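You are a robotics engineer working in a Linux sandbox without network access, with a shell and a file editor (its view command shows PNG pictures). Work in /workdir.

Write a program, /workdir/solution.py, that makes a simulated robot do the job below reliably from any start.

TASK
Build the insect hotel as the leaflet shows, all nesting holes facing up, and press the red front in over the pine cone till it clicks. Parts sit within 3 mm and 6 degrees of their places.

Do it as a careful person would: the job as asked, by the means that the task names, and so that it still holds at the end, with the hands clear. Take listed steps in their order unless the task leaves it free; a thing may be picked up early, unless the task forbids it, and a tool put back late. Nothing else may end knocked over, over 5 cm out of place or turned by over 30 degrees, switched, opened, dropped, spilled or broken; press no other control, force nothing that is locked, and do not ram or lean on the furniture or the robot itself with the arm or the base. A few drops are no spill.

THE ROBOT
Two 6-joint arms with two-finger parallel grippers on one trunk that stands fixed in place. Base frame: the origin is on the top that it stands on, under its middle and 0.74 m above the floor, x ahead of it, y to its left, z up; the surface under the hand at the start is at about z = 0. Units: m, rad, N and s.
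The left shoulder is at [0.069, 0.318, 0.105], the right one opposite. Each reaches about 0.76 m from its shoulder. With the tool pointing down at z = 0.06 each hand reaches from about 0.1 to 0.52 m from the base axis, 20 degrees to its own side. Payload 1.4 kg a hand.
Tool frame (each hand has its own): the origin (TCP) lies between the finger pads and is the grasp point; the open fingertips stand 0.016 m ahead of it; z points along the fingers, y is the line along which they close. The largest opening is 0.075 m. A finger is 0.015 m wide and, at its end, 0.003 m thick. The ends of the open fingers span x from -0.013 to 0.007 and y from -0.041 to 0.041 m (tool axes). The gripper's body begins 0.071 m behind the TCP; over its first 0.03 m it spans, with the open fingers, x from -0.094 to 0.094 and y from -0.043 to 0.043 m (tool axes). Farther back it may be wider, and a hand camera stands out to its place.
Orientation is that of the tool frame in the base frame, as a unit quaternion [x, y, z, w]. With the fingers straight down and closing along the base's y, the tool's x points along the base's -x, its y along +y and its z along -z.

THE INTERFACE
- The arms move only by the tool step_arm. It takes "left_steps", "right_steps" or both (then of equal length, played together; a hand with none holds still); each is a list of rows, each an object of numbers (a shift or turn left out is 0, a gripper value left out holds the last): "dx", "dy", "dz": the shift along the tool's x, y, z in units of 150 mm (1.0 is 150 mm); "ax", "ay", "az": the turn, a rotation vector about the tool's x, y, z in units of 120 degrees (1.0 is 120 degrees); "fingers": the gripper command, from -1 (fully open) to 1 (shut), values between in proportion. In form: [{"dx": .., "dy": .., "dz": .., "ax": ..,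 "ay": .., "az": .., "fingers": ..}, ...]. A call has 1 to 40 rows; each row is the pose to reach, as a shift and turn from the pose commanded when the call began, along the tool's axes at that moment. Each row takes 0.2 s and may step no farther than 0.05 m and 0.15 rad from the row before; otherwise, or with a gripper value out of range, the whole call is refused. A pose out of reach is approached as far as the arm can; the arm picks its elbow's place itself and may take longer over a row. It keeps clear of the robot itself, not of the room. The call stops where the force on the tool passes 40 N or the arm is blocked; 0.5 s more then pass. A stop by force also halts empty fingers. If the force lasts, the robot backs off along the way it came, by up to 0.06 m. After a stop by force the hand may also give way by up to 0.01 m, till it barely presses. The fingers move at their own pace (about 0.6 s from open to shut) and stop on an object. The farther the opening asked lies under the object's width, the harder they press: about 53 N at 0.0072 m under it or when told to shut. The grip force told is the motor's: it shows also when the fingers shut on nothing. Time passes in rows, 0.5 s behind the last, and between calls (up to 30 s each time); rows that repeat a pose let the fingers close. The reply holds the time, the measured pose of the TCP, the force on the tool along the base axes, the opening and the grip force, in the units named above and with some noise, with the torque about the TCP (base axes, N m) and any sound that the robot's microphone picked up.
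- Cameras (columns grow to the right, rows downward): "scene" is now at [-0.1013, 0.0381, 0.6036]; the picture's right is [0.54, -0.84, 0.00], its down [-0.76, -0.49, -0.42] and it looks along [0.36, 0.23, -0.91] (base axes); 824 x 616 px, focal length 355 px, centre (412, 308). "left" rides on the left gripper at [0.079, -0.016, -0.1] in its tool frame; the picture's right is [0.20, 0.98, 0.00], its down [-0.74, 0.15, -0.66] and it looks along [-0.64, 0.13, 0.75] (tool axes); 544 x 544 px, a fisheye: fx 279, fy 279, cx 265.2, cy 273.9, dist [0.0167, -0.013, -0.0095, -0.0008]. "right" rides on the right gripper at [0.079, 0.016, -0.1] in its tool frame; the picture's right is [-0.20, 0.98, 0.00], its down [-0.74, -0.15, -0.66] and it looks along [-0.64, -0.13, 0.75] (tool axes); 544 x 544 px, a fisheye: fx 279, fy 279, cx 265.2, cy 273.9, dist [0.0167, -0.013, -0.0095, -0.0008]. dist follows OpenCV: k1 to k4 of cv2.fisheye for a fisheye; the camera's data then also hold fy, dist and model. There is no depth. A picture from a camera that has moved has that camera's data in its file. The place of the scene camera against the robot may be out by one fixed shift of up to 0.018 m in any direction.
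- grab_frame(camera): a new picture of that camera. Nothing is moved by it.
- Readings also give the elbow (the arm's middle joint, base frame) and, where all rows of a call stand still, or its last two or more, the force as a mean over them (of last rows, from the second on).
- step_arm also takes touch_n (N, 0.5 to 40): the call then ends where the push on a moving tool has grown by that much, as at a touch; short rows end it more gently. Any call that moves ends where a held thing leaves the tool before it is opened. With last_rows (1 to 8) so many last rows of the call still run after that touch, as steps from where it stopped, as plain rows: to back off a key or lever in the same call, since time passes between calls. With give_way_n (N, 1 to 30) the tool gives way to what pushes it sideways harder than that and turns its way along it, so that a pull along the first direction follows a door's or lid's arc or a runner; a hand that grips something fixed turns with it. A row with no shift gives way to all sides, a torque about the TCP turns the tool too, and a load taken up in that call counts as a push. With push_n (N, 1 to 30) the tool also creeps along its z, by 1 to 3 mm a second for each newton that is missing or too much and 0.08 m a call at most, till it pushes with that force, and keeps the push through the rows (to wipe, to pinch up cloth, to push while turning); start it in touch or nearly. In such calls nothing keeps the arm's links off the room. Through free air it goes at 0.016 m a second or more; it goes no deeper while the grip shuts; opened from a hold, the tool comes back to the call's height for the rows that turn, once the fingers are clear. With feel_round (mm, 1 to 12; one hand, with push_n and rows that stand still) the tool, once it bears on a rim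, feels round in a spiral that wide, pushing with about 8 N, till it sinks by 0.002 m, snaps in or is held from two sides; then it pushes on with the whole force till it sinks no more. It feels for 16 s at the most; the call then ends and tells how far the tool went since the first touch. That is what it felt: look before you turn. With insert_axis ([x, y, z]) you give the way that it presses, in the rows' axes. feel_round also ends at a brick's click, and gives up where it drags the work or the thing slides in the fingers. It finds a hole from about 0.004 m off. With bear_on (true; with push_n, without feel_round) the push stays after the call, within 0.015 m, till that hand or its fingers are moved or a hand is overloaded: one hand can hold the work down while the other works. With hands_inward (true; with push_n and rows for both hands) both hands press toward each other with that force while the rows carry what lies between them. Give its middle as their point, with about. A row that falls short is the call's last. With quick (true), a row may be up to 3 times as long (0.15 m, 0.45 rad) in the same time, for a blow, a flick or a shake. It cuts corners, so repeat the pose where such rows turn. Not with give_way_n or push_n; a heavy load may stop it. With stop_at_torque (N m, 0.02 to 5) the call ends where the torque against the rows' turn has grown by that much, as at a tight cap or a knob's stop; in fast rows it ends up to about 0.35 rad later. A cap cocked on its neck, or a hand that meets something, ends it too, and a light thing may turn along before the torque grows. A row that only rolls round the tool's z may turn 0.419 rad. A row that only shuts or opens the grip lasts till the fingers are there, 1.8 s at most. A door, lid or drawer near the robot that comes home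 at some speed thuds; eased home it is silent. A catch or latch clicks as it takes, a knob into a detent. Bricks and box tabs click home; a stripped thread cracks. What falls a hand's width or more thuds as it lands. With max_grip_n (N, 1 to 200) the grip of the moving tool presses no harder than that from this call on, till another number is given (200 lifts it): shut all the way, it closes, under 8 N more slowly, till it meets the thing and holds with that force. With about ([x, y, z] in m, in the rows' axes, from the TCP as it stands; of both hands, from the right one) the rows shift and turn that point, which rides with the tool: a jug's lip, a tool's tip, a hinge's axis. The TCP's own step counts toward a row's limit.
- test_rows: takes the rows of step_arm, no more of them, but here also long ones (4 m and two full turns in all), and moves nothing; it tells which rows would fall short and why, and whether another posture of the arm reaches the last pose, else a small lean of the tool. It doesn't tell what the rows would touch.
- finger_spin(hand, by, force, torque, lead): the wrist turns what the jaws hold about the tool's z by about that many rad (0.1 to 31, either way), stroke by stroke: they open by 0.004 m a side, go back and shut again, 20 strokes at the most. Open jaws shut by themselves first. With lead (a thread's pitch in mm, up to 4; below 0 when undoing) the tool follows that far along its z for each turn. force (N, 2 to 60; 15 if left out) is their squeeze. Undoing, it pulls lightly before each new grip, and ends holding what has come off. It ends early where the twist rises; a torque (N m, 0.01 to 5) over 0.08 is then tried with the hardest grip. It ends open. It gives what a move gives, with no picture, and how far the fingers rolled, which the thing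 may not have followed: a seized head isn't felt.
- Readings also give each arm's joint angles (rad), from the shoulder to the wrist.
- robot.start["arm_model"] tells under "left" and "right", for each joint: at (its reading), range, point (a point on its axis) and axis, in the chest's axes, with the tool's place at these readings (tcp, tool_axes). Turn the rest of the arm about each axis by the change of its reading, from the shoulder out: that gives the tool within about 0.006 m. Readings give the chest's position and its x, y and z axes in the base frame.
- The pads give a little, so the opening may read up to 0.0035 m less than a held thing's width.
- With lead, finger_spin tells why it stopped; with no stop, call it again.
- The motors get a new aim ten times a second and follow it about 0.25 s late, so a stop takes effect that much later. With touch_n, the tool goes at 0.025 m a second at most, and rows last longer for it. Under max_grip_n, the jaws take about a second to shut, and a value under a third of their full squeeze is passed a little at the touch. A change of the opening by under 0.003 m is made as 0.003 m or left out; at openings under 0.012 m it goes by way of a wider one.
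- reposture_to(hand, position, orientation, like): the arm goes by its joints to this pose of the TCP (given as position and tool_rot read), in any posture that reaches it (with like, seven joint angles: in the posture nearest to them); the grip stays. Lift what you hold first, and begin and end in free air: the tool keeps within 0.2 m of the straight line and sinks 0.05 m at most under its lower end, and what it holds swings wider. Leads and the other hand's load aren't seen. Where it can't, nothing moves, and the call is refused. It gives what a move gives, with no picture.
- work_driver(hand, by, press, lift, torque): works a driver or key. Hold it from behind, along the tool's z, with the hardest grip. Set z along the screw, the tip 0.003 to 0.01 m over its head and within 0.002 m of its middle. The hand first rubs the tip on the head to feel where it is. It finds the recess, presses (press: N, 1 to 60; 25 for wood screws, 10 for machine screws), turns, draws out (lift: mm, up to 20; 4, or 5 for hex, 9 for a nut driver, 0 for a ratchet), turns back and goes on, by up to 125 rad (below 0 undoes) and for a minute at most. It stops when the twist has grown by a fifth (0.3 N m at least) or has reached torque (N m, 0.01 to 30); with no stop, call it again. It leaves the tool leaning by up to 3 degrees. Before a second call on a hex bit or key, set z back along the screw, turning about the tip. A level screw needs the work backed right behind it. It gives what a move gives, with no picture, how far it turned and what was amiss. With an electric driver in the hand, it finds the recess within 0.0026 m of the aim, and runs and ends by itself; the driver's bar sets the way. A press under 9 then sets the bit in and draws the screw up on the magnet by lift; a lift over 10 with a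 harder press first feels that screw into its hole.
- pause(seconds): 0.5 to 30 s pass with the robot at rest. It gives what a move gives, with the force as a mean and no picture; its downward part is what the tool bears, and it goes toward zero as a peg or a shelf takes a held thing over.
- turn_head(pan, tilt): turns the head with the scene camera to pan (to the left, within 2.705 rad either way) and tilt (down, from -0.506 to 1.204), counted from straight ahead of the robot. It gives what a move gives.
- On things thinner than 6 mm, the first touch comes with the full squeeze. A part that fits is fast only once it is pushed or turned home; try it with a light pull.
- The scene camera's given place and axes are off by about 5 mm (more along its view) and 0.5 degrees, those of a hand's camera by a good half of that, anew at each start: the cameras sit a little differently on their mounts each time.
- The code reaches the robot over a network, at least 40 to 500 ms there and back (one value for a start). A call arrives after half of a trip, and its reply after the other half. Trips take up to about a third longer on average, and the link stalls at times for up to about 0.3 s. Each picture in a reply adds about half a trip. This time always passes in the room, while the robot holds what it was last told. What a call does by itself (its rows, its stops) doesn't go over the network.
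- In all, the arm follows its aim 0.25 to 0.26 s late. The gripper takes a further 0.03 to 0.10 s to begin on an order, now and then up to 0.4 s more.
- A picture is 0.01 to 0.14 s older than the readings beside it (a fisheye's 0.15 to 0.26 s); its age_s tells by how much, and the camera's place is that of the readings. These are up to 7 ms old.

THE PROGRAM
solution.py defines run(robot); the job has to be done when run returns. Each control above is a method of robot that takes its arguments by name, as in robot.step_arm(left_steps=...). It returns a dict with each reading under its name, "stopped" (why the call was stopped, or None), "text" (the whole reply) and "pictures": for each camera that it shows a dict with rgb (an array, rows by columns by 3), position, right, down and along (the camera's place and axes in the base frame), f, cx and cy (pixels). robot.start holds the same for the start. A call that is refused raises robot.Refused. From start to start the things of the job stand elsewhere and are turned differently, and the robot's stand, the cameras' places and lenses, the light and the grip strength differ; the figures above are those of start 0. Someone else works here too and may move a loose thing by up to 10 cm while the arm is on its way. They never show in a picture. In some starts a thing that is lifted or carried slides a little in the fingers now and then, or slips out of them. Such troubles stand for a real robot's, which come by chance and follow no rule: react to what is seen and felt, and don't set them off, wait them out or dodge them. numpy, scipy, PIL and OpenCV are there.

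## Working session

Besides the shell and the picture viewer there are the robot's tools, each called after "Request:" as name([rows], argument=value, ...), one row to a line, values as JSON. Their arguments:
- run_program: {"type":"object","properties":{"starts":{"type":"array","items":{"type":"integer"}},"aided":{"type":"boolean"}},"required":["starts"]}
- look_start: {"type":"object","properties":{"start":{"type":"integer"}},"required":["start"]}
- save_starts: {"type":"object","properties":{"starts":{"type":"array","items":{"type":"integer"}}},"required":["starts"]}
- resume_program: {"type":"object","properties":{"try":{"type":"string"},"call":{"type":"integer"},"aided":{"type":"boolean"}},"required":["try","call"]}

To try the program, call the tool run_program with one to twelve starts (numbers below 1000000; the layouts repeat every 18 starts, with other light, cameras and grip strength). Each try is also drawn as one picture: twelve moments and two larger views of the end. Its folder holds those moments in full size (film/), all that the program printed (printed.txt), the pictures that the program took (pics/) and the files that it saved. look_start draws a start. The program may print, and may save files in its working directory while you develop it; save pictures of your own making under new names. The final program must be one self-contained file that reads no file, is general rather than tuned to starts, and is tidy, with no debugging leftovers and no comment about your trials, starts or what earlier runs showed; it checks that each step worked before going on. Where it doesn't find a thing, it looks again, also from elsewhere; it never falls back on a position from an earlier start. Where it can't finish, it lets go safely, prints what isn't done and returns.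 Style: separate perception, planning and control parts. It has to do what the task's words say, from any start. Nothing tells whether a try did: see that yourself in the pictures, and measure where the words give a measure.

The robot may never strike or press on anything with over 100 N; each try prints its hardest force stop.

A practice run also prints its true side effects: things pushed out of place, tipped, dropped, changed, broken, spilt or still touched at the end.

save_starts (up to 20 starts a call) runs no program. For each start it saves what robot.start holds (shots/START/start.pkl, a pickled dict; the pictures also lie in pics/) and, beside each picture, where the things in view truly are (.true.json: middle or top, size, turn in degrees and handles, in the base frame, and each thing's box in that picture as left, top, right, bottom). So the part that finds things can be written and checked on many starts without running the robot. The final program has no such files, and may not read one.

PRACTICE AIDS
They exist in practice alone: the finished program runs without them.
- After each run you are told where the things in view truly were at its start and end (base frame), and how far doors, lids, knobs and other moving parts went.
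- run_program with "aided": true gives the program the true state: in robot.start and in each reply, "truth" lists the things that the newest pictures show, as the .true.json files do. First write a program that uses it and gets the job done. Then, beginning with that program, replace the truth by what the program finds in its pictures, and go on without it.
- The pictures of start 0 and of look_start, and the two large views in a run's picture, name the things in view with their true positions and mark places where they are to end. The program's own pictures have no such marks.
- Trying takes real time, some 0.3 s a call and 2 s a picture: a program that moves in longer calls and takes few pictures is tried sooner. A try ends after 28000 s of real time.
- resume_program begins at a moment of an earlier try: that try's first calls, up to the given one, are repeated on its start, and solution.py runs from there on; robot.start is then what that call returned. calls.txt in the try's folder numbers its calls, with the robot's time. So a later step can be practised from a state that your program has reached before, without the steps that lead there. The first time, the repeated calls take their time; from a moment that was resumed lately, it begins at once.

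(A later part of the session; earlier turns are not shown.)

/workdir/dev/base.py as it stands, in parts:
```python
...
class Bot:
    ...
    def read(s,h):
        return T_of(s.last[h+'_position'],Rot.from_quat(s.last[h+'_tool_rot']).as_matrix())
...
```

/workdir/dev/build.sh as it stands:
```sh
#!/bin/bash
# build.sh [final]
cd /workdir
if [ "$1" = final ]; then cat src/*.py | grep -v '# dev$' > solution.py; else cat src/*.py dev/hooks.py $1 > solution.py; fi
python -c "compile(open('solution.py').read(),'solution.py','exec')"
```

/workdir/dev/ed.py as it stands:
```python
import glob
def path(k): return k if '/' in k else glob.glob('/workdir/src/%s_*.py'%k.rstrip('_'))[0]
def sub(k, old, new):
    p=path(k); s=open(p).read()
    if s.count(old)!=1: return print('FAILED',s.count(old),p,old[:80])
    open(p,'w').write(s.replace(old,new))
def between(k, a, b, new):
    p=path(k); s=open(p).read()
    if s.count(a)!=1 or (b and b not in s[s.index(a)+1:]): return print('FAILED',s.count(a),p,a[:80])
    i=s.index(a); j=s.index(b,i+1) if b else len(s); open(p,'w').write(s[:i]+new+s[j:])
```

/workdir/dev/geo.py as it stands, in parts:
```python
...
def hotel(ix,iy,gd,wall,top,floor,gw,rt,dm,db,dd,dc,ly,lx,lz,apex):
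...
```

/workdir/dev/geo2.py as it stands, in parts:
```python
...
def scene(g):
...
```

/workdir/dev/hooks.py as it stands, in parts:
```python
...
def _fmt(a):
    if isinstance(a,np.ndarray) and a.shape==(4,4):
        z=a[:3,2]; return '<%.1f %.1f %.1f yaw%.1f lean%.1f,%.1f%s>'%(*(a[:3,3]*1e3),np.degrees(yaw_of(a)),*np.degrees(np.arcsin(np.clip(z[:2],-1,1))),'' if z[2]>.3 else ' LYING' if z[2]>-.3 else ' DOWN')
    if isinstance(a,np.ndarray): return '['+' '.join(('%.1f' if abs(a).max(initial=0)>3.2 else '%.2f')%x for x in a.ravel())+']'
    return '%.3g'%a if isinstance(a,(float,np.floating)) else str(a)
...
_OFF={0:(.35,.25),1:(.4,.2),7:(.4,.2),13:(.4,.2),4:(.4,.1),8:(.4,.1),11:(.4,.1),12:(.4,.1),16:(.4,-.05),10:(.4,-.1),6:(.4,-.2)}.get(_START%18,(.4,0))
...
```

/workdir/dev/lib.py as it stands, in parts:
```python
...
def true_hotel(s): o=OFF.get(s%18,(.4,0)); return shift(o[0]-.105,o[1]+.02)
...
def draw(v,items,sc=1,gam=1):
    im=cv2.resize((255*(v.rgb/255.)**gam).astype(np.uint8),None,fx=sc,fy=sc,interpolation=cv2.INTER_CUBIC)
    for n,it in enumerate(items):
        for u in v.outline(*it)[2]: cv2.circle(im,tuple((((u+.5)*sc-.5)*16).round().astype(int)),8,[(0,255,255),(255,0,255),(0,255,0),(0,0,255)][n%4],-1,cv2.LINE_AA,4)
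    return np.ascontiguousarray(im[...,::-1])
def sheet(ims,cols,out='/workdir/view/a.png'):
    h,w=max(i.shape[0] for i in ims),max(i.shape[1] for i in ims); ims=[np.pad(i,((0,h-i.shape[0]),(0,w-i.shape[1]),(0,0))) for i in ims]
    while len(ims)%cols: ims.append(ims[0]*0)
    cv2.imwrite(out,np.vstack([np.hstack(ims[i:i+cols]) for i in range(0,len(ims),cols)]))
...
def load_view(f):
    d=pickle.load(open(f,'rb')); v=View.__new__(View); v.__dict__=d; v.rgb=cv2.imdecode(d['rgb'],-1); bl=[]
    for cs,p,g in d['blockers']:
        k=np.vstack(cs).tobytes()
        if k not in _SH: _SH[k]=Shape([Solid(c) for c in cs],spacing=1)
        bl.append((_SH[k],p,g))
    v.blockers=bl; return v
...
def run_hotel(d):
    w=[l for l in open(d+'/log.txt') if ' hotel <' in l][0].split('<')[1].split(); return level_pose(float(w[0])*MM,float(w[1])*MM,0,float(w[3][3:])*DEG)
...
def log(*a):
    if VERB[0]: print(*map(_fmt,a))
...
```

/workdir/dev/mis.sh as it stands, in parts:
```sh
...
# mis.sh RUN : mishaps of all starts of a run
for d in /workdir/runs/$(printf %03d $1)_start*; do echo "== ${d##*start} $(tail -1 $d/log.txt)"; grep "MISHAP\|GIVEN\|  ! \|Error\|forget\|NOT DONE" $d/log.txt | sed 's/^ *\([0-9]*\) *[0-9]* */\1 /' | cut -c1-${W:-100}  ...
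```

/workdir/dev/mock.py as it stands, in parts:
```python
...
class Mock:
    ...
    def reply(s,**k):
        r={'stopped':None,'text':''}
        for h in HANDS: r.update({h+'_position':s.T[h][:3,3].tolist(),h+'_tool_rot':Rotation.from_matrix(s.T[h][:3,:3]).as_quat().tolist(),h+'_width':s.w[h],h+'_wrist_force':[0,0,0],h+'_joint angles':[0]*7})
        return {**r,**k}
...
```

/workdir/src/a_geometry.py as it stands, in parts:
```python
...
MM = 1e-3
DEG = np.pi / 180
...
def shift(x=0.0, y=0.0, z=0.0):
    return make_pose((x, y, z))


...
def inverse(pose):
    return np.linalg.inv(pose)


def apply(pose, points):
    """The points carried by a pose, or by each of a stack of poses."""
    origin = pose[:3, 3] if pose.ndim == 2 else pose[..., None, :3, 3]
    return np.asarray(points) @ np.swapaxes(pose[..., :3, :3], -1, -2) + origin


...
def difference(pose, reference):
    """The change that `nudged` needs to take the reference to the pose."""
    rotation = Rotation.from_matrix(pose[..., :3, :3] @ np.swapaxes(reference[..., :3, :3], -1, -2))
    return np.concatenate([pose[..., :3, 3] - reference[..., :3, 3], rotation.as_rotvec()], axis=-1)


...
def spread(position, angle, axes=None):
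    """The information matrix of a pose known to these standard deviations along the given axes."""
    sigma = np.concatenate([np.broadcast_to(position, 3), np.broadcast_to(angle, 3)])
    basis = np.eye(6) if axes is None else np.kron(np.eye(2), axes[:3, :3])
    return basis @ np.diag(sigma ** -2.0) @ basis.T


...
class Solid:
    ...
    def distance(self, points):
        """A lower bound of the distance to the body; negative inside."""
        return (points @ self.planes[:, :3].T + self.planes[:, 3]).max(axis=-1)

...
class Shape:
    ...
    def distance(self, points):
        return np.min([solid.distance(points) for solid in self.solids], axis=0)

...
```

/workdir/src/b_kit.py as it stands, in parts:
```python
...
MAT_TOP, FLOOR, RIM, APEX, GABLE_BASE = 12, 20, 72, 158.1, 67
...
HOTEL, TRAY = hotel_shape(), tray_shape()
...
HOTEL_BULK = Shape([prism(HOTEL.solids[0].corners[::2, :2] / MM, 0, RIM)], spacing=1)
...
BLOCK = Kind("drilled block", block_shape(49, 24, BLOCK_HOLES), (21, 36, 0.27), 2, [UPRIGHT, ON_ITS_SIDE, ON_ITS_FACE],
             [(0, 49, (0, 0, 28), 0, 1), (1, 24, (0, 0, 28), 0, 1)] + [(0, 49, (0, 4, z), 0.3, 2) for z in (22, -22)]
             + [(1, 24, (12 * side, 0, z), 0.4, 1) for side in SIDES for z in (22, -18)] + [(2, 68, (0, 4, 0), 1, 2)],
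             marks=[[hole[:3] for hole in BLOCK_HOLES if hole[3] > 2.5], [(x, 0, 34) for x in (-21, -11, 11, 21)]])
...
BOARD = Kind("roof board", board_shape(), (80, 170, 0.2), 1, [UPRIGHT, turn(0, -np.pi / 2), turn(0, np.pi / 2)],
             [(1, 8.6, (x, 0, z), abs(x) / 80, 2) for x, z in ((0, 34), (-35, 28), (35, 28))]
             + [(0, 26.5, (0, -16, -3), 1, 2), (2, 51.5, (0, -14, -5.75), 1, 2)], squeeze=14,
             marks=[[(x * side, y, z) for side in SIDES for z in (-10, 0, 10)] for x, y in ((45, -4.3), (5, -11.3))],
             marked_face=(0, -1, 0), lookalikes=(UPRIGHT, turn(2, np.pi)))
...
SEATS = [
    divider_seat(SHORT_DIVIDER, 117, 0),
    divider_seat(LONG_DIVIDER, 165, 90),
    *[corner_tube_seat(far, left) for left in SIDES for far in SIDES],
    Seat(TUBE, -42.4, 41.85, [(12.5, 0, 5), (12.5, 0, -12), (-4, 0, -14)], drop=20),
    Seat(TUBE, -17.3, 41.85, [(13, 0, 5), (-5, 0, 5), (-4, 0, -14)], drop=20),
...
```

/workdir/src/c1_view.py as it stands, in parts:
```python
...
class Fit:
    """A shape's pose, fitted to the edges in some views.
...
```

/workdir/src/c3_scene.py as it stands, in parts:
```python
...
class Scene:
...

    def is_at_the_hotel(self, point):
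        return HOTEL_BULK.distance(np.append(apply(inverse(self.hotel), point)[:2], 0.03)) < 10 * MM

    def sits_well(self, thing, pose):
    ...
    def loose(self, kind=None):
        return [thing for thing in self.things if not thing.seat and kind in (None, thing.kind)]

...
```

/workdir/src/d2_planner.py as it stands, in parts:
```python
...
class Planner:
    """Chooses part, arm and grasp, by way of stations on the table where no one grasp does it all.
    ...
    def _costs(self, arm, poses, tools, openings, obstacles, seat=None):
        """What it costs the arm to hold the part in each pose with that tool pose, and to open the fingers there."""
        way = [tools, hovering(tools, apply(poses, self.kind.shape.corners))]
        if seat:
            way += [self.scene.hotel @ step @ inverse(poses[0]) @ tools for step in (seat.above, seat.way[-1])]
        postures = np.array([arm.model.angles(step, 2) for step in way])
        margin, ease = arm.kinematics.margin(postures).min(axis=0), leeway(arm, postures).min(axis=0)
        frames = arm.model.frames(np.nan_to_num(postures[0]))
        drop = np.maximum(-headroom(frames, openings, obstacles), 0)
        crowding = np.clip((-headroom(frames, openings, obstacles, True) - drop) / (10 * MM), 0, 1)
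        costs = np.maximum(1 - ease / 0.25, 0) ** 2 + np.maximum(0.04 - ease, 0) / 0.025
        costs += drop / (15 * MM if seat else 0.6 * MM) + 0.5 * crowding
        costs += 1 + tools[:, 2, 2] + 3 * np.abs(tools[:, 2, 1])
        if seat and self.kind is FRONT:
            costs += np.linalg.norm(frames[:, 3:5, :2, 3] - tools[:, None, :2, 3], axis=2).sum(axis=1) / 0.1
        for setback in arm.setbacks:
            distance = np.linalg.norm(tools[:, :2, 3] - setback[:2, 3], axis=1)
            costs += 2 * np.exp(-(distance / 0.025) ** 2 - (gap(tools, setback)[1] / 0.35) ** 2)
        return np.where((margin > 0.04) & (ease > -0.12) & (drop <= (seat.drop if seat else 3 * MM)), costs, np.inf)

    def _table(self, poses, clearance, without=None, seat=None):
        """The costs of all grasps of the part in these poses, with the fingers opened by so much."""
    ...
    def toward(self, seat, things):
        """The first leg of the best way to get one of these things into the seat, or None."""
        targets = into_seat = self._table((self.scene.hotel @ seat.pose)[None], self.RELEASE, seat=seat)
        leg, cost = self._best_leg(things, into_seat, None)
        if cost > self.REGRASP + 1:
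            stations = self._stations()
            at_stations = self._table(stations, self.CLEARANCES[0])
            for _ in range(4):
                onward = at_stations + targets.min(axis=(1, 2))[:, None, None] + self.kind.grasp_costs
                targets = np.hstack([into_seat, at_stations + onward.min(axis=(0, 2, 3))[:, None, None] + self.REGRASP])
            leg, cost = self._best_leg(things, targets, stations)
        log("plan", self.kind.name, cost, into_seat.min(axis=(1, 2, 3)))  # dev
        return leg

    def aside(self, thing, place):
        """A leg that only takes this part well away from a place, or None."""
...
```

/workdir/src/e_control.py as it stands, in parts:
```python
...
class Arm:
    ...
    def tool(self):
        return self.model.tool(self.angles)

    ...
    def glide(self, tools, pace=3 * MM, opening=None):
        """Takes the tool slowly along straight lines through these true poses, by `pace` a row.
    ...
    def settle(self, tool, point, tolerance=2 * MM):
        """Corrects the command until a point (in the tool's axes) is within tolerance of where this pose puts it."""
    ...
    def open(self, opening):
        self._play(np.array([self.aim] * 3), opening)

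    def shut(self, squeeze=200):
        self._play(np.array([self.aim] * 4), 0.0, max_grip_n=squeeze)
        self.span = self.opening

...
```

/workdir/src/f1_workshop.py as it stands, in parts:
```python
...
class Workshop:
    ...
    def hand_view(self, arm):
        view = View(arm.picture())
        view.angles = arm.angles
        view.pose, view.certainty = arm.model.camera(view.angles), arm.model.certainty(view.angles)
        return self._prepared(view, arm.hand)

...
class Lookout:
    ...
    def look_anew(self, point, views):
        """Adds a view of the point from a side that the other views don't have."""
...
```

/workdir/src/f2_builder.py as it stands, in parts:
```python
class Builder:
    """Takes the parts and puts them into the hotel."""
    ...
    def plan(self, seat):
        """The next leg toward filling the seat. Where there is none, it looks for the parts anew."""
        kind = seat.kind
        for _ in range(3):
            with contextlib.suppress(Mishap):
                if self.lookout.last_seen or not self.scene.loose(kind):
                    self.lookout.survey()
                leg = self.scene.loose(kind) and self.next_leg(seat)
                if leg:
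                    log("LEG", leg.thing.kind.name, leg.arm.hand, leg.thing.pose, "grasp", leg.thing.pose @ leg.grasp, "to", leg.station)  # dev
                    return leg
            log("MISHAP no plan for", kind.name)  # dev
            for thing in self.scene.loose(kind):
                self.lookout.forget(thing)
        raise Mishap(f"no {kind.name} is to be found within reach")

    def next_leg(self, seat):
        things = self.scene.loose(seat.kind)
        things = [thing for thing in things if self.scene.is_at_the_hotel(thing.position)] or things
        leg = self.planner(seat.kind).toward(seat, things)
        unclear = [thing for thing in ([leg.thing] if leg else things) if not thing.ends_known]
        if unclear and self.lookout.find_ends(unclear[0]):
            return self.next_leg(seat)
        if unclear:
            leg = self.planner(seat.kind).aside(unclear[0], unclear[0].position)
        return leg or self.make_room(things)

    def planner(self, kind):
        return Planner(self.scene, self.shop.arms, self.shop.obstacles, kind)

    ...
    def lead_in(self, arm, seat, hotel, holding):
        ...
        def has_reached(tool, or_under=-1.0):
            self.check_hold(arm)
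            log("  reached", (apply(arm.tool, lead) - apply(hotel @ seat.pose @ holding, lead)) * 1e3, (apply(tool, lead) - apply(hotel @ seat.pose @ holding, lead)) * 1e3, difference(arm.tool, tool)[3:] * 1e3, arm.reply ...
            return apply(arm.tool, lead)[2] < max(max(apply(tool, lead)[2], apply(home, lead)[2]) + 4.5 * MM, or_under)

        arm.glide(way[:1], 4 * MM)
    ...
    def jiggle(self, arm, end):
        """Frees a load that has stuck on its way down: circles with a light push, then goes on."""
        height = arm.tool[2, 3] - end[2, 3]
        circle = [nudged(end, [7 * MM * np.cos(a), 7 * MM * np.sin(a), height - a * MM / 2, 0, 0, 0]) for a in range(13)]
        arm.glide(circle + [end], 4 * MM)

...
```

```bash
cd /workdir; cat > dev/cone4.py <<'EOF'
exec(open('/workdir/dev/lib.py').read())
ims=[]
for f in sorted(glob.glob('/workdir/runs/%s_start*/log.txt'%sys.argv[1])):
    d=os.path.dirname(f); s=int(d.split('start')[1]); H=run_hotel(d)
    n=[int(l.split()[-1]) for l in open(f) if 'SEATED pine' in l][0]; out=[]
    for k in (n-2,n-1,n):
        v=load_view(d+'/views/%03d.pkl'%k); t=[t for t in v.truth if t['name']=='pine cone']; h=[t for t in v.truth if t['name']=='insect hotel case']
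        if t: out.append('%s tilt %s turn %s'%(_fmt((t[0]['centre']-apply(true_hotel(s),SEATS[15].pose[:3,3]))*1e3) if k>n-2 else '',t[0]['tilt'],t[0].get('turn')))
        if k==n-1:
            ims.append(draw(v,[])[60:400,100:440]); out.append('eye %s'%_fmt((v.eye-apply(H,SEATS[15].pose[:3,3]))*1e3))
    print(s,*out,h and _fmt((h[0]['centre']-true_hotel(s)[:3,3])*1e3))
print(t); sheet(ims,5)
EOF
python dev/cone4.py 020
```

```text
36  tilt 0 turn None [2.0 0.0 78.5] tilt 0 turn None eye [-78.9 56.3 167.5] [0.00 -1.00 0.50] tilt 0 turn None []
39  tilt 0 turn None [2.0 -1.0 79.5] tilt 0 turn None eye [-121.8 -13.7 132.1] [0.00 -1.00 0.50] tilt 0 turn None []
41  tilt 0 turn None [5.0 -1.0 77.5] tilt 1 turn None eye [-120.6 -15.4 133.2] [5.0 0.0 0.5] tilt 0 turn None []
42  tilt 0 turn None [-1.0 -2.0 76.5] tilt 0 turn None eye [-118.9 14.2 127.9] [4.0 -2.0 0.5] tilt 0 turn None []
43  tilt 0 turn None [3.0 -1.0 76.5] tilt 0 turn None eye [-82.4 57.4 171.2] [1.00 -2.00 0.50] tilt 0 turn None []
45  tilt 0 turn None [2.0 -1.0 79.5] tilt 1 turn None eye [-77.1 57.7 171.4] [-1.0 -4.0 0.5] tilt 0 turn None []
46  tilt 2 turn None [2.0 0.0 75.5] tilt 2 turn None eye [-108.2 51.0 134.8] [6.0 -6.0 0.5] tilt 0 turn None []
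47  tilt 1 turn None [2.0 -1.0 76.5] tilt 1 turn None eye [-78.2 55.7 168.1] [1.00 -2.00 0.50] tilt 0 turn None []
48  tilt 0 turn None [-1.0 -0.0 76.5] tilt 0 turn None eye [-61.4 -82.4 170.3] [-1.00 -0.00 0.50] tilt 0 turn None []
49  tilt 1 turn None [2.0 -4.0 75.5] tilt 1 turn None eye [-81.5 56.9 173.5] [0.0 -4.0 0.5] tilt 0 turn None []
[{'name': 'pine cone', 'centre': [0.391, 0.216, 0.041], 'size': [0.042, 0.042, 0.041], 'yaw': -149.0, 'tilt': 0, 'foot_top_z': [0.02, 0.061]}]
```

View /workdir/view/a.png

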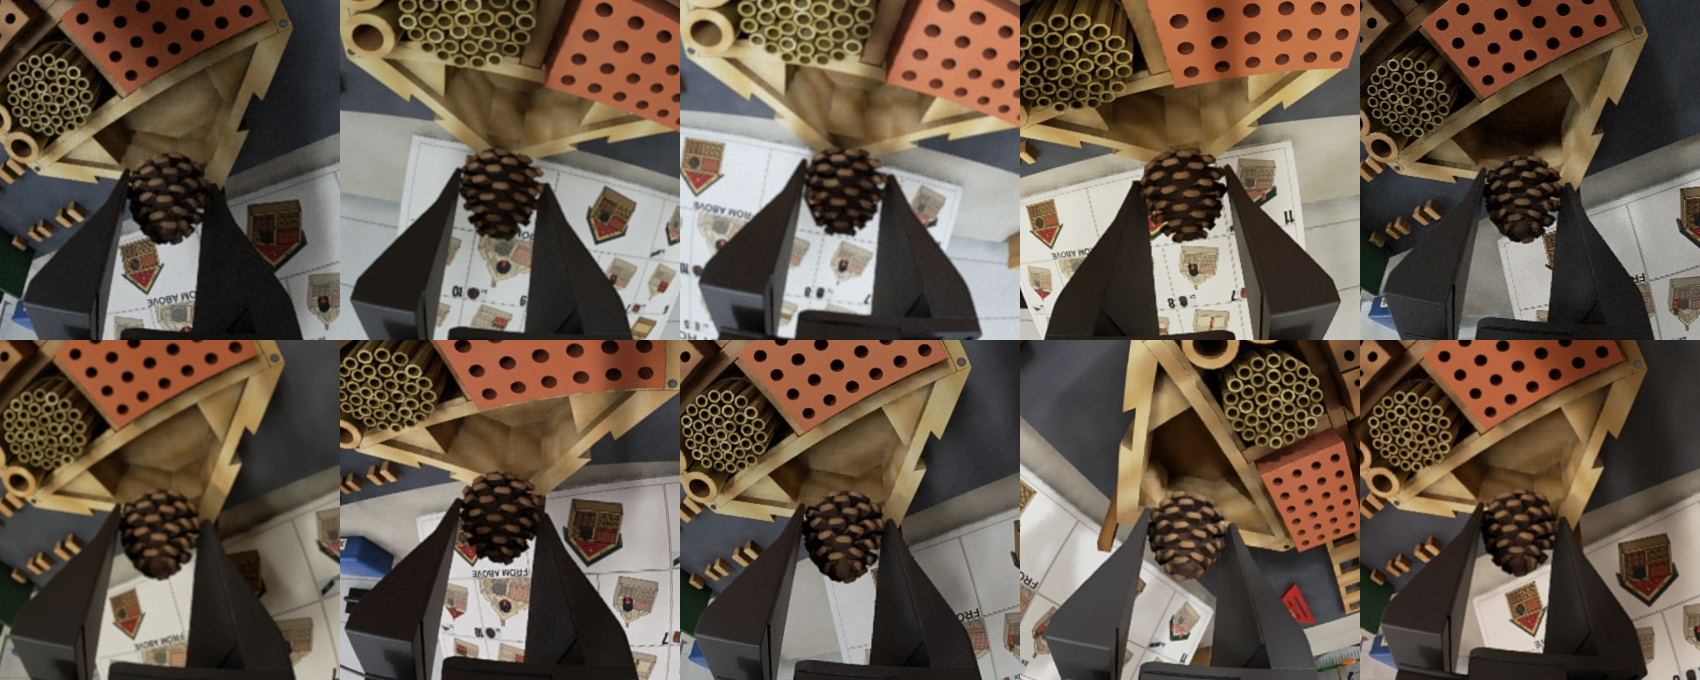

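```bash
cd /workdir && python - <<'EOF'
exec(open('/workdir/dev/ed.py').read())
# boards: steep grasps only at the seat
sub('d2','''        for setback in arm.setbacks:''','''        if seat and self.kind in (BOARD, BLOCK):
            costs += 1.5 * self.REGRASP * (tools[:, 2, 2] > -np.cos(36 * DEG))
        for setback in arm.setbacks:''')
sub('d2','''        targets = into_seat = self._table((self.scene.hotel @ seat.pose)[None], self.RELEASE, seat=seat)''',
'''        only = things[0] if len(things) == 1 else None
        targets = into_seat = self._table((self.scene.hotel @ seat.pose)[None], self.RELEASE, only, seat)''')
sub('f2','''        things = self.scene.loose(seat.kind)
        things = [thing for thing in things if self.scene.is_at_the_hotel(thing.position)] or things
''','''        strays = [thing for thing in self.scene.loose() if self.scene.is_at_the_hotel(thing)]
        for stray in strays:
            leg = stray.kind is not seat.kind and stray.troubles < 6 and self.planner(stray.kind).aside(stray, stray.position)
            if leg:
                return leg
        things = [stray for stray in strays if stray.kind is seat.kind][:1] or self.scene.loose(seat.kind)
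''')
sub('c3','''    def is_at_the_hotel(self, point):
        return HOTEL_BULK.distance(np.append(apply(inverse(self.hotel), point)[:2], 0.03)) < 10 * MM
''','''    def is_at_the_hotel(self, thing):
        """Whether the part is in the hotel, on it, or where a roof board is to go."""
        x, y, _ = apply(inverse(self.hotel), thing.position)
        return HOTEL_BULK.distance(np.array([x, y, 0.03])) < (25 if x > GABLE_BASE * MM else 10) * MM
''')
sub('f2','''            return apply(arm.tool, lead)[2] < max(max(apply(tool, lead)[2], apply(home, lead)[2]) + 4.5 * MM, or_under)
''','''            return apply(arm.tool, lead)[2] < max(max(apply(tool, lead)[2], apply(home, lead)[2]) + 4.5 * MM, or_under)
''')
sub('f2','''        for _ in range(3):
            if has_reached(end):
                return True
            self.jiggle(arm, end)
        return has_reached(end)
''','''        for _ in range(3):
            if not has_reached(end):
                self.jiggle(arm, end)
        astray = apply(arm.tool, lead) - apply(hotel @ seat.pose @ holding, lead)
        return has_reached(end) and np.linalg.norm(astray[:2]) < 5.5 * MM
''')
EOF
grep -n "is_at_the_hotel" src/*.py
cat > dev/x4.py <<'EOF'
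PICK={_START:[15]}
_W={42:20,39:30,46:30,41:40,57:20}[_START]
_c=Planner._costs
def _costs(self,arm,poses,tools,openings,obstacles,seat=None):
    c=_c(self,arm,poses,tools,openings,obstacles,seat)
    if seat: c=c+20*np.abs(tools[:,0,1])+20*np.abs(np.arcsin(tools[:,0,2])-_W*DEG)
    return c
Planner._costs=_costs
SEATS[15].drop=.04
def _tr(arm,tag):
    v=_S['shop'].hand_view(arm); T=_S['last'].get('truth'); H=shift(_OFF[0]-.105,_OFF[1]+.02)
    t=[t for t in T if t['name']=='pine cone']; f=Fit(HOTEL,_S['shop'].scene.hotel,[v],spread(3*MM,.02),6)
    return '%s T %s tilt %s hotel %s v%d'%(tag,t and _fmt((t[0]['centre']-apply(H,SEATS[15].pose[:3,3]))*1e3),t and t[0]['tilt'],_fmt(difference(f.pose,_S['shop'].scene.jig)[:3]*1e3),v.n)
def lead_in(self,arm,seat,hotel,holding):
    home=hotel@seat.pose@holding; c=inverse(holding)[:3,3]
    def st(tag): log('EXP',(apply(arm.tool,c)-apply(home,c))*1e3,difference(arm.tool,home)[3:]*1e3,arm.reply[arm.hand+'_wrist_force'],arm.opening*1e3,_tr(arm,tag))
    log('EXP tool',home)
    arm.glide([shift(z=.055)@home],4*MM); arm.settle(shift(z=.055)@home,c); st(55)
    for z in (30,24,20,16,12,8,4,0,-3):
        arm.glide([shift(z=z*MM)@home]); st(z)
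        if arm.tool[2,3]-home[2,3]-z*MM>8*MM: break
    arm.open(arm.opening+5*MM); st('open')
    arm.shut(10); st('shut')
    arm.glide([shift(z=.02)@home]); st('up')
    arm.glide([shift(z=z*MM+3*MM)@home]); st('down')
    return True
Builder.lead_in=lead_in
def check_seat(self,arm,thing,seat):
    log('EXP',_tr(arm,'end')); V=[]
    for _ in range(3): self.lookout.look_anew(apply(thing.pose,[0,0,.02]),V)
Builder.check_seat=check_seat
EOF
dev/build.sh dev/x4.py && timeout 300 python dev/mock.py 39 dev/x4.py | tail -2; grep "EXP\|Error" /tmp/mock/m_start39/log.txt | head -3
```

```text
src/c3_scene.py:76:    def is_at_the_hotel(self, thing):
src/f2_builder.py:41:        strays = [thing for thing in self.scene.loose() if self.scene.is_at_the_hotel(thing)]
  73   34 EXP tool <385.1 19.9 46.3 yaw-180.0 lean29.9,-0.2 DOWN>
    def st(tag): log('EXP',(apply(arm.tool,c)-apply(home,c))*1e3,difference(arm.tool,home)[3:]*1e3,arm.reply[arm.hand+'_wrist_force'],arm.opening*1e3,_tr(arm,tag))
TypeError: 'NoneType' object is not iterableTraceback (most recent call last):
  File "/workdir/dev/mock.py", line 84, in <module>
    G['run'](robot); bad=[]
    ~~~~~~~~^^^^^^^
  File "/workdir/dev/hooks.py", line 28, in run
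    try: _run(_Rec(robot))
         ~~~~^^^^^^^^^^^^^
  File "/workdir/src/f2_builder.py", line 264, in run
    builder.fill(left_to_do[0])
    ~~~~~~~~~~~~^^^^^^^^^^^^^^^
  File "/workdir/src/f2_builder.py", line 17, in fill
    return self.insert(leg, seat)
           ~~~~~~~~~~~^^^^^^^^^^^
  File "/workdir/src/f2_builder.py", line 181, in insert
    if self.lead_in(arm, seat, hotel, leg.symmetry @ inverse(arm.grip)):
       ~~~~~~~~~~~~^^^^^^^^^^^^^^^^^^^^^^^^^^^^^^^^^^^^^^^^^^^^^^^^^^^^
  File "/workdir/dev/x4.py", line 18, in lead_in
    arm.glide([shift(z=.055)@home],4*MM); arm.settle(shift(z=.055)@home,c); st(55)
                                                                            ~~^^^^
  File "/workdir/dev/x4.py", line 16, in st
    def st(tag): log('EXP',(apply(arm.tool,c)-apply(home,c))*1e3,difference(arm.tool,home)[3:]*1e3,arm.reply[arm.hand+'_wrist_force'],arm.opening*1e3,_tr(arm,tag))
                                                                                                                                                      ~~~^^^^^^^^^
  File "/workdir/dev/x4.py", line 12, in _tr
    t=[t for t in T if t['name']=='pine cone']; f=Fit(HOTEL,_S['shop'].scene.hotel,[v],spread(3*MM,.02),6)
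                  ^
TypeError: 'NoneType' object is not iterable
```

```bash
cd /workdir && sed -i "s/T=_S\['last'\].get('truth'); H/T=_S['last'].get('truth') or []; H/" dev/x4.py && dev/build.sh dev/x4.py
```

```text
(no output)
```

Request:
run_program(starts=[39,41,42,46], aided=true)

```text
start 39: the program ran to its end; ended at 301 s after 116 calls; force stops 0; side effects: none; picture: runs/021_start39/film.png
truly, at the start (base frame, m): short divider middle [0.4, -0.145, 0.038], turned 0.0 degrees; long divider middle [0.4, -0.205, 0.038], turned 0.0 degrees; bamboo tube middle [0.164, 0.316, 0.034], turned -5.0 degrees; bamboo tube middle [0.193, 0.013, 0.034], turned -16.0 degrees; bamboo tube middle [0.173, 0.107, 0.034], turned -147.0 degrees; bamboo tube middle [0.375, 0.435, 0.034], turned 80.0 degrees; bamboo tube middle [0.332, 0.417, 0.046], turned -77.0 degrees; bamboo tube middle [0.339, 0.249, 0.046], turned -88.0 degrees; bamboo tube middle [0.305, 0.19, 0.046], turned -100.0 degrees; drilled block middle [0.269, -0.129, 0.046], turned -5.0 degrees; drilled block middle [0.175, -0.068, 0.034], turned -159.0 degrees; drilled block middle [0.172, -0.143, 0.034], turned -96.0 degrees; nesting brick middle [0.215, -0.27, 0.046], turned 56.0 degrees; reed bundle middle [0.385, 0.19, 0.046], turned -90.0 degrees; pine cone middle [0.469, 0.187, 0.033], turned 16.0 degrees; roof board middle [0.4, -0.274, 0.052], turned 0.0 degrees
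truly, at the end (base frame, m): short divider middle [0.4, -0.145, 0.038], turned 0.0 degrees; long divider middle [0.4, -0.205, 0.038], turned 0.0 degrees; bamboo tube middle [0.169, 0.374, 0.034], turned 24.0 degrees; bamboo tube middle [0.164, 0.316, 0.034], turned -5.0 degrees; bamboo tube middle [0.193, 0.013, 0.034], turned -16.0 degrees; bamboo tube middle [0.173, 0.107, 0.034], turned -147.0 degrees; bamboo tube middle [0.375, 0.435, 0.034], turned 80.0 degrees; bamboo tube middle [0.332, 0.417, 0.046], turned -77.0 degrees; bamboo tube middle [0.339, 0.249, 0.046], turned -88.0 degrees; bamboo tube middle [0.305, 0.19, 0.046], turned -100.0 degrees; drilled block middle [0.269, -0.129, 0.046], turned -5.0 degrees; drilled block middle [0.175, -0.068, 0.034], turned -159.0 degrees; drilled block middle [0.172, -0.143, 0.034], turned -96.0 degrees; nesting brick middle [0.215, -0.27, 0.046], turned 56.0 degrees; reed bundle middle [0.385, 0.19, 0.046], turned -90.0 degrees; pine cone middle [0.391, 0.02, 0.041], turned 110.0 degrees

start 41: the program ran to its end; ended at 331 s after 111 calls; force stops 0; side effects: none; picture: runs/021_start41/film.png
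truly, at the start (base frame, m): short divider middle [0.4, -0.145, 0.038], turned 0.0 degrees; long divider middle [0.4, -0.205, 0.038], turned 0.0 degrees; bamboo tube middle [0.165, 0.315, 0.012], turned -90.0 degrees; bamboo tube middle [0.15, 0.097, 0.034], turned -106.0 degrees; bamboo tube middle [0.173, 0.153, 0.012], turned 91.0 degrees; bamboo tube middle [0.301, 0.463, 0.012], turned -179.0 degrees; bamboo tube middle [0.305, 0.31, 0.046], turned 160.0 degrees; bamboo tube middle [0.305, 0.25, 0.046], turned -150.0 degrees; bamboo tube middle [0.305, 0.19, 0.046], turned -100.0 degrees; drilled block middle [0.166, -0.027, 0.034], turned 60.0 degrees; drilled block middle [0.165, -0.207, 0.025], turned 93.0 degrees; drilled block middle [0.145, 0.044, 0.034], turned 104.0 degrees; nesting brick middle [0.243, -0.44, 0.025], turned 11.0 degrees; reed bundle middle [0.375, 0.199, 0.046], turned -172.0 degrees; pine cone middle [0.458, 0.195, 0.033], turned -90.0 degrees; roof board middle [0.4, -0.274, 0.052], turned 0.0 degrees
truly, at the end (base frame, m): short divider middle [0.4, -0.145, 0.038], turned 0.0 degrees; long divider middle [0.4, -0.205, 0.038], turned 0.0 degrees; bamboo tube middle [0.171, 0.4, 0.034], turned -75.0 degrees; bamboo tube middle [0.165, 0.315, 0.012], turned -90.0 degrees; bamboo tube middle [0.15, 0.097, 0.034], turned -106.0 degrees; bamboo tube middle [0.173, 0.153, 0.012], turned 91.0 degrees; bamboo tube middle [0.301, 0.463, 0.012], turned -179.0 degrees; bamboo tube middle [0.305, 0.31, 0.046], turned 160.0 degrees; bamboo tube middle [0.305, 0.25, 0.046], turned -150.0 degrees; bamboo tube middle [0.305, 0.19, 0.046], turned -100.0 degrees; drilled block middle [0.166, -0.027, 0.034], turned 60.0 degrees; drilled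 block middle [0.165, -0.207, 0.025], turned 93.0 degrees; drilled block middle [0.145, 0.044, 0.034], turned 104.0 degrees; nesting brick middle [0.243, -0.44, 0.025], turned 11.0 degrees; reed bundle middle [0.375, 0.199, 0.046], turned -172.0 degrees; pine cone middle [0.394, 0.019, 0.041], turned -13.0 degrees

start 42: the program ran to its end; ended at 780 s after 240 calls; force stops 0; side effects: none; picture: runs/021_start42/film.png
truly, at the start (base frame, m): short divider middle [0.4, -0.345, 0.038], turned 0.0 degrees; long divider middle [0.4, -0.405, 0.038], turned 0.0 degrees; bamboo tube middle [0.166, 0.201, 0.012], turned 91.0 degrees; bamboo tube middle [0.193, 0.147, 0.034], turned 140.0 degrees; bamboo tube middle [0.172, 0.067, 0.012], turned -86.0 degrees; bamboo tube middle [0.145, -0.079, 0.034], turned 90.0 degrees; bamboo tube middle [0.298, 0.218, 0.046], turned 97.0 degrees; bamboo tube middle [0.393, 0.123, 0.046], turned -161.0 degrees; bamboo tube middle [0.403, 0.071, 0.046], turned 84.0 degrees; bamboo tube middle [0.305, -0.01, 0.046], turned -100.0 degrees; drilled block middle [0.278, -0.381, 0.046], turned 52.0 degrees; drilled block middle [0.165, -0.46, 0.034], turned 33.0 degrees; drilled block middle [0.189, -0.169, 0.034], turned -170.0 degrees; nesting brick middle [0.217, -0.575, 0.046], turned 168.0 degrees; reed bundle middle [0.387, 0.003, 0.046], turned 82.0 degrees; pine cone middle [0.461, 0.019, 0.033], turned 91.0 degrees
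truly, at the end (base frame, m): short divider middle [0.4, -0.345, 0.038], turned 0.0 degrees; long divider middle [0.4, -0.405, 0.038], turned 0.0 degrees; bamboo tube middle [0.166, 0.201, 0.012], turned 91.0 degrees; bamboo tube middle [0.193, 0.147, 0.034], turned 140.0 degrees; bamboo tube middle [0.172, 0.067, 0.012], turned -86.0 degrees; bamboo tube middle [0.145, -0.079, 0.034], turned 90.0 degrees; bamboo tube middle [0.298, 0.218, 0.046], turned 97.0 degrees; bamboo tube middle [0.393, 0.123, 0.046], turned -161.0 degrees; bamboo tube middle [0.403, 0.071, 0.046], turned 84.0 degrees; bamboo tube middle [0.305, -0.01, 0.046], turned -100.0 degrees; drilled block middle [0.278, -0.381, 0.046], turned 52.0 degrees; drilled block middle [0.165, -0.46, 0.034], turned 33.0 degrees; drilled block middle [0.189, -0.169, 0.034], turned -170.0 degrees; nesting brick middle [0.217, -0.575, 0.046], turned 168.0 degrees; reed bundle middle [0.387, 0.003, 0.046], turned 82.0 degrees; pine cone middle [0.387, -0.18, 0.041], turned -75.0 degrees

start 46: the program ran to its end; ended at 348 s after 118 calls; force stops 0; side effects: none; picture: runs/021_start46/film.png
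truly, at the start (base frame, m): short divider middle [0.4, -0.245, 0.038], turned 0.0 degrees; long divider middle [0.4, -0.305, 0.038], turned 0.0 degrees; bamboo tube middle [0.189, 0.237, 0.034], turned -43.0 degrees; bamboo tube middle [0.17, 0.286, 0.012], turned -88.0 degrees; bamboo tube middle [0.149, 0.051, 0.034], turned 94.0 degrees; bamboo tube middle [0.195, 0.156, 0.034], turned 73.0 degrees; bamboo tube middle [0.305, 0.27, 0.046], turned 110.0 degrees; bamboo tube middle [0.292, 0.369, 0.012], turned -179.0 degrees; bamboo tube middle [0.305, 0.15, 0.046], turned -150.0 degrees; bamboo tube middle [0.305, 0.09, 0.046], turned -100.0 degrees; drilled block middle [0.282, -0.214, 0.046], turned 8.0 degrees; drilled block middle [0.158, -0.1, 0.034], turned 2.0 degrees; drilled block middle [0.19, -0.205, 0.034], turned 163.0 degrees; nesting brick middle [0.168, -0.439, 0.039], turned -121.0 degrees; reed bundle middle [0.385, 0.09, 0.046], turned -90.0 degrees; pine cone middle [0.468, 0.055, 0.033], turned 19.0 degrees
truly, at the end (base frame, m): short divider middle [0.4, -0.245, 0.038], turned 0.0 degrees; long divider middle [0.4, -0.305, 0.038], turned 0.0 degrees; bamboo tube middle [0.189, 0.237, 0.034], turned -43.0 degrees; bamboo tube middle [0.17, 0.286, 0.012], turned -88.0 degrees; bamboo tube middle [0.149, 0.051, 0.034], turned 94.0 degrees; bamboo tube middle [0.195, 0.156, 0.034], turned 73.0 degrees; bamboo tube middle [0.305, 0.27, 0.046], turned 110.0 degrees; bamboo tube middle [0.292, 0.369, 0.012], turned -179.0 degrees; bamboo tube middle [0.305, 0.15, 0.046], turned -150.0 degrees; bamboo tube middle [0.305, 0.09, 0.046], turned -100.0 degrees; drilled block middle [0.282, -0.214, 0.046], turned 8.0 degrees; drilled block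 middle [0.158, -0.1, 0.034], turned 2.0 degrees; drilled block middle [0.19, -0.205, 0.034], turned 163.0 degrees; nesting brick middle [0.168, -0.439, 0.039], turned -121.0 degrees; reed bundle middle [0.385, 0.09, 0.046], turned -90.0 degrees; pine cone middle [0.393, -0.08, 0.041], turned 74.0 degrees
```

```bash
cd /workdir; for s in 42 39 46 41; do echo == $s; grep "EXP\|Error\|MISHAP\|  ! " runs/021_start$s/log.txt | sed 's/^ *[0-9]* *[0-9]* *EXP//; s/\(\.[0-9]\)[0-9]\( \|\]\)/\1\2/g' | awk 'NR!=2 && NR!=3 && NR!=5' | cut -c1-130; done
```

```text
== 42
  99  317 MISHAP a part isn't where it was
 136  416 MISHAP a part isn't where it was
 162  484 MISHAP a part isn't where it was
 175  519 MISHAP a part isn't where it was
 tool <397.9 -164.9 45.1 yaw-179.9 lean20.2,-0.0 DOWN>
 [0.7 -0.7 55.4] [3.0 -4.5 -5.9] [0.1, -0.5, 0.2] 39.9 55 T [0.0 -1.0 58.5] tilt 2 hotel [0.4 -0.5 -1.4] v79
 [0.5 -0.3 28.8] [0.1 -2.1 -1.1] [-0.7, 0.6, -0.5] 39.9 30 T [0.0 -1.0 32.5] tilt 3 hotel [0.0 0.0 -1.7] v80
 [0.1 -0.2 23.2] [-0.3 -4.6 1.2] [-0.5, 0.4, 0.6] 39.9 24 T [0.0 -2.0 26.5] tilt 3 hotel [-0.1 -0.0 -1.5] v81
 [0.0 -0.7 19.2] [0.1 -4.6 -0.6] [-0.9, 0.9, -0.2] 39.9 20 T [0.0 -2.0 22.5] tilt 3 hotel [-0.1 -0.3 -1.7] v82
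 [-0.9 -0.4 17.1] [2.0 -2.2 -0.2] [0.1, -0.5, 0.2] 39.9 16 T [-1.0 -1.0 20.5] tilt 2 hotel [-0.2 -0.4 -1.8] v83
 [-1.8 0.7 12.9] [4.0 3.8 0.1] [-0.5, -0.1, 1.8] 39.9 12 T [-2.0 0.0 16.5] tilt 2 hotel [-0.1 -0.5 -1.6] v84
 [-3.2 0.6 9.8] [6.0 5.7 0.5] [-0.9, 0.1, 2.3] 39.9 8 T [-4.0 1.0 13.5] tilt 2 hotel [0.0 -1.2 -1.8] v85
 [-4.4 0.6 7.5] [7.9 8.1 0.9] [-1.8, 0.2, 2.8] 39.9 4 T [-5.0 1.0 10.5] tilt 2 hotel [0.2 -1.2 -1.9] v86
 [-4.9 0.7 6.4] [7.9 10.0 0.9] [-1.6, -0.5, 7.8] 39.9 0 T [-6.0 1.0 10.5] tilt 2 hotel [0.2 -1.1 -2.0] v87
 [-4.9 0.8 6.1] [7.9 8.1 1.0] [-2.8, 0.3, 8.6] 39.5 -3 T [-6.0 1.0 10.5] tilt 2 hotel [0.3 -0.9 -2.1] v88
 [-5.8 0.8 6.2] [9.9 12.0 1.2] [-3.4, 0.4, 8.1] 42.7 open T [-7.0 -1.0 0.5] tilt 0 hotel [0.8 -1.0 -2.1] v89
 [-4.5 1.0 5.0] [8.1 1.8 -0.8] [-1.4, -0.6, 7.6] 38.8 shut T [-6.0 1.0 0.5] tilt 0 hotel [1.1 -0.8 -2.0] v90
 [0.8 -0.1 20.7] [2.7 -4.5 -4.3] [0.2, 0.4, -1.0] 38.8 up T [-1.0 -1.0 14.5] tilt 0 hotel [1.4 -0.8 -1.3] v91
 [-3.7 0.7 6.2] [1.9 8.1 -0.0] [-1.3, 0.2, 4.6] 38.8 down T [-5.0 0.0 1.5] tilt 0 hotel [1.1 -0.8 -1.9] v92
 end T [-4.0 0.0 0.5] tilt 0 hotel [3.0 -0.1 -0.8] v93
== 39
 tool <400.5 3.0 44.0 yaw179.7 lean30.2,-0.3 DOWN>
 [-0.2 -1.0 23.3] [-0.2 -1.5 -1.5] [0.6, 0.0, 1.0] 40.6 24 T [1.0 -1.0 24.5] tilt 0 hotel [-0.9 -0.4 -0.5] v31
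 [-1.0 -0.5 14.7] [-0.3 -1.5 -1.5] [-0.4, 2.2, -0.3] 40.6 16 T [0.0 0.0 16.5] tilt 0 hotel [-1.5 -0.7 -0.3] v33
 [-0.8 0.3 10.4] [1.0 -1.5 0.9] [0.3, -0.6, -0.4] 40.6 12 T [0.0 0.0 12.5] tilt 0 hotel [-1.0 -0.6 -0.3] v34
 [-0.4 0.1 8.0] [-0.8 -1.5 0.4] [0.3, 0.3, -0.2] 40.6 8 T [0.0 0.0 9.5] tilt 0 hotel [-0.5 -0.0 -0.0] v35
 [-1.1 0.6 4.8] [-0.9 -1.5 0.4] [-0.3, -0.5, 0.8] 40.6 4 T [-1.0 0.0 6.5] tilt 0 hotel [-0.2 0.1 -0.1] v36
 [-0.7 0.4 3.5] [-5.3 -3.5 1.3] [-1.4, 0.6, 1.9] 40.3 0 T [-1.0 -1.0 5.5] tilt 0 hotel [0.1 0.2 -0.1] v37
 [-1.1 0.3 3.2] [-4.8 -3.5 -0.6] [-2.1, 0.0, 3.2] 40.3 -3 T [-1.0 -1.0 4.5] tilt 0 hotel [-0.0 0.2 -0.1] v38
 [-1.2 0.1 3.7] [-5.3 -5.4 1.4] [-1.8, -1.4, 4.0] 45.2 open T [-1.0 -1.0 0.5] tilt 0 hotel [1.4 0.1 -0.2] v39
 [0.2 -0.9 3.8] [-9.0 -9.8 0.4] [-0.9, 1.1, 2.3] 39.6 shut T [-1.0 -2.0 0.5] tilt 0 hotel [1.9 0.6 -0.3] v40
 [-0.6 -0.2 19.2] [3.0 -1.5 1.4] [0.0, 0.6, 0.1] 39.6 up T [-1.0 -1.0 15.5] tilt 1 hotel [0.9 -0.1 -0.1] v41
 [0.2 1.0 3.8] [-1.9 -7.7 4.4] [-0.9, 1.2, 3.0] 39.6 down T [-1.0 0.0 0.5] tilt 0 hotel [1.7 0.3 -0.2] v42
 end T [0.0 0.0 0.5] tilt 0 hotel [3.5 0.5 -0.4] v43
== 46
 tool <399.1 -78.0 45.7 yaw-180.0 lean30.1,0.0 DOWN>
 [0.4 -0.7 25.4] [-4.3 -3.8 0.8] [0.6, -0.7, -0.1] 39.6 24 T [2.0 0.0 26.5] tilt 1 hotel [-0.5 0.0 0.4] v31
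 [0.8 -0.4 17.6] [-4.4 -3.9 0.7] [1.1, -1.5, -0.4] 39.6 16 T [2.0 0.0 18.5] tilt 1 hotel [-0.3 0.3 0.9] v33
 [0.4 -0.3 13.0] [-4.3 -3.9 0.7] [1.0, -1.0, -0.4] 39.6 12 T [1.0 0.0 13.5] tilt 1 hotel [-0.6 0.2 0.6] v34
 [0.2 -0.2 7.8] [-4.3 -3.9 0.6] [0.7, -0.7, 0.1] 39.6 8 T [1.0 0.0 8.5] tilt 1 hotel [-0.7 0.0 0.6] v35
 [0.5 -0.6 5.4] [-6.6 -5.8 1.9] [0.2, 0.3, -0.1] 39.6 4 T [2.0 0.0 6.5] tilt 1 hotel [-0.9 0.0 0.7] v36
 [-0.3 -1.7 1.9] [-7.9 -5.9 -0.6] [0.9, 0.3, 0.0] 39.6 0 T [2.0 -1.0 2.5] tilt 1 hotel [-1.8 -0.5 0.8] v37
 [0.5 -0.9 1.4] [-6.6 -5.8 1.9] [-0.6, -0.1, 1.7] 39.6 -3 T [2.0 -1.0 2.5] tilt 1 hotel [-0.9 0.0 0.5] v38
 [-0.2 -0.8 1.9] [-4.5 -7.6 2.4] [-0.6, 0.0, 1.4] 44.4 open T [2.0 -1.0 0.5] tilt 0 hotel [0.3 0.0 0.2] v39
 [0.6 -1.5 1.2] [-6.3 -12.1 1.8] [0.0, 0.4, 1.2] 39.4 shut T [2.0 -1.0 0.5] tilt 0 hotel [0.0 -0.0 0.4] v40
 [0.0 -1.6 24.3] [-2.1 -7.6 1.3] [0.2, 0.8, -0.4] 39.4 up T [2.0 -1.0 22.5] tilt 0 hotel [0.2 -0.2 0.9] v41
 [0.2 -0.2 2.0] [-0.8 -5.6 3.6] [0.1, 0.1, -0.1] 39.4 down T [2.0 0.0 0.5] tilt 0 hotel [0.4 0.1 0.8] v42
 end T [2.0 0.0 0.5] tilt 0 hotel [1.2 -0.0 0.2] v43
== 41
 tool <385.4 24.5 42.4 yaw-179.4 lean39.9,0.0 DOWN>
 [0.2 -0.8 25.3] [-0.1 -3.8 2.1] [-0.8, -0.2, -0.8] 40 24 T [0.0 0.0 26.5] tilt 0 hotel [-0.3 -0.4 0.6] v31
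 [-0.0 -0.4 15.7] [1.9 -2.0 2.6] [-0.5, 0.1, 0.5] 40 16 T [0.0 0.0 17.5] tilt 0 hotel [-0.4 -0.3 0.7] v33
 [0.7 -1.1 13.6] [-2.6 -7.6 3.2] [0.6, 0.4, -0.1] 40 12 T [1.0 -1.0 15.5] tilt 1 hotel [-0.3 -0.2 0.3] v34
 [1.8 -1.9 12.9] [-7.0 -12.0 3.7] [-1.0, 0.3, 3.7] 40 8 T [2.0 -1.0 14.5] tilt 1 hotel [-0.3 -0.4 0.7] v35
 [1.6 -2.4 12.4] [-8.1 -12.0 1.1] [0.5, -0.1, 4.9] 40 4 T [2.0 -2.0 14.5] tilt 1 hotel [-0.7 -0.3 0.3] v36
 [1.7 -3.6 12.4] [-16.7 -12.0 -4.3] [1.1, -0.8, 4.2] 45.1 open T [2.0 -4.0 -0.5] tilt 0 hotel [-1.1 -0.5 0.6] v37
 [1.7 -3.8 12.5] [-17.8 -13.9 -6.8] [0.6, 0.2, 4.5] 38.5 shut T [2.0 -4.0 -0.5] tilt 0 hotel [-0.9 -0.5 0.4] v38
 [0.4 -1.1 19.6] [-1.8 -1.9 1.3] [0.2, 0.0, -0.2] 38.5 up T [1.0 -1.0 6.5] tilt 1 hotel [-0.3 -0.5 0.8] v39
 [1.5 -2.2 12.7] [-7.4 -12.0 -0.8] [-0.4, 0.3, 3.1] 38.5 down T [3.0 -1.0 0.5] tilt 1 hotel [-1.0 -0.8 0.6] v40
 end T [3.0 -1.0 0.5] tilt 0 hotel [-1.2 -0.8 0.5] v41
```

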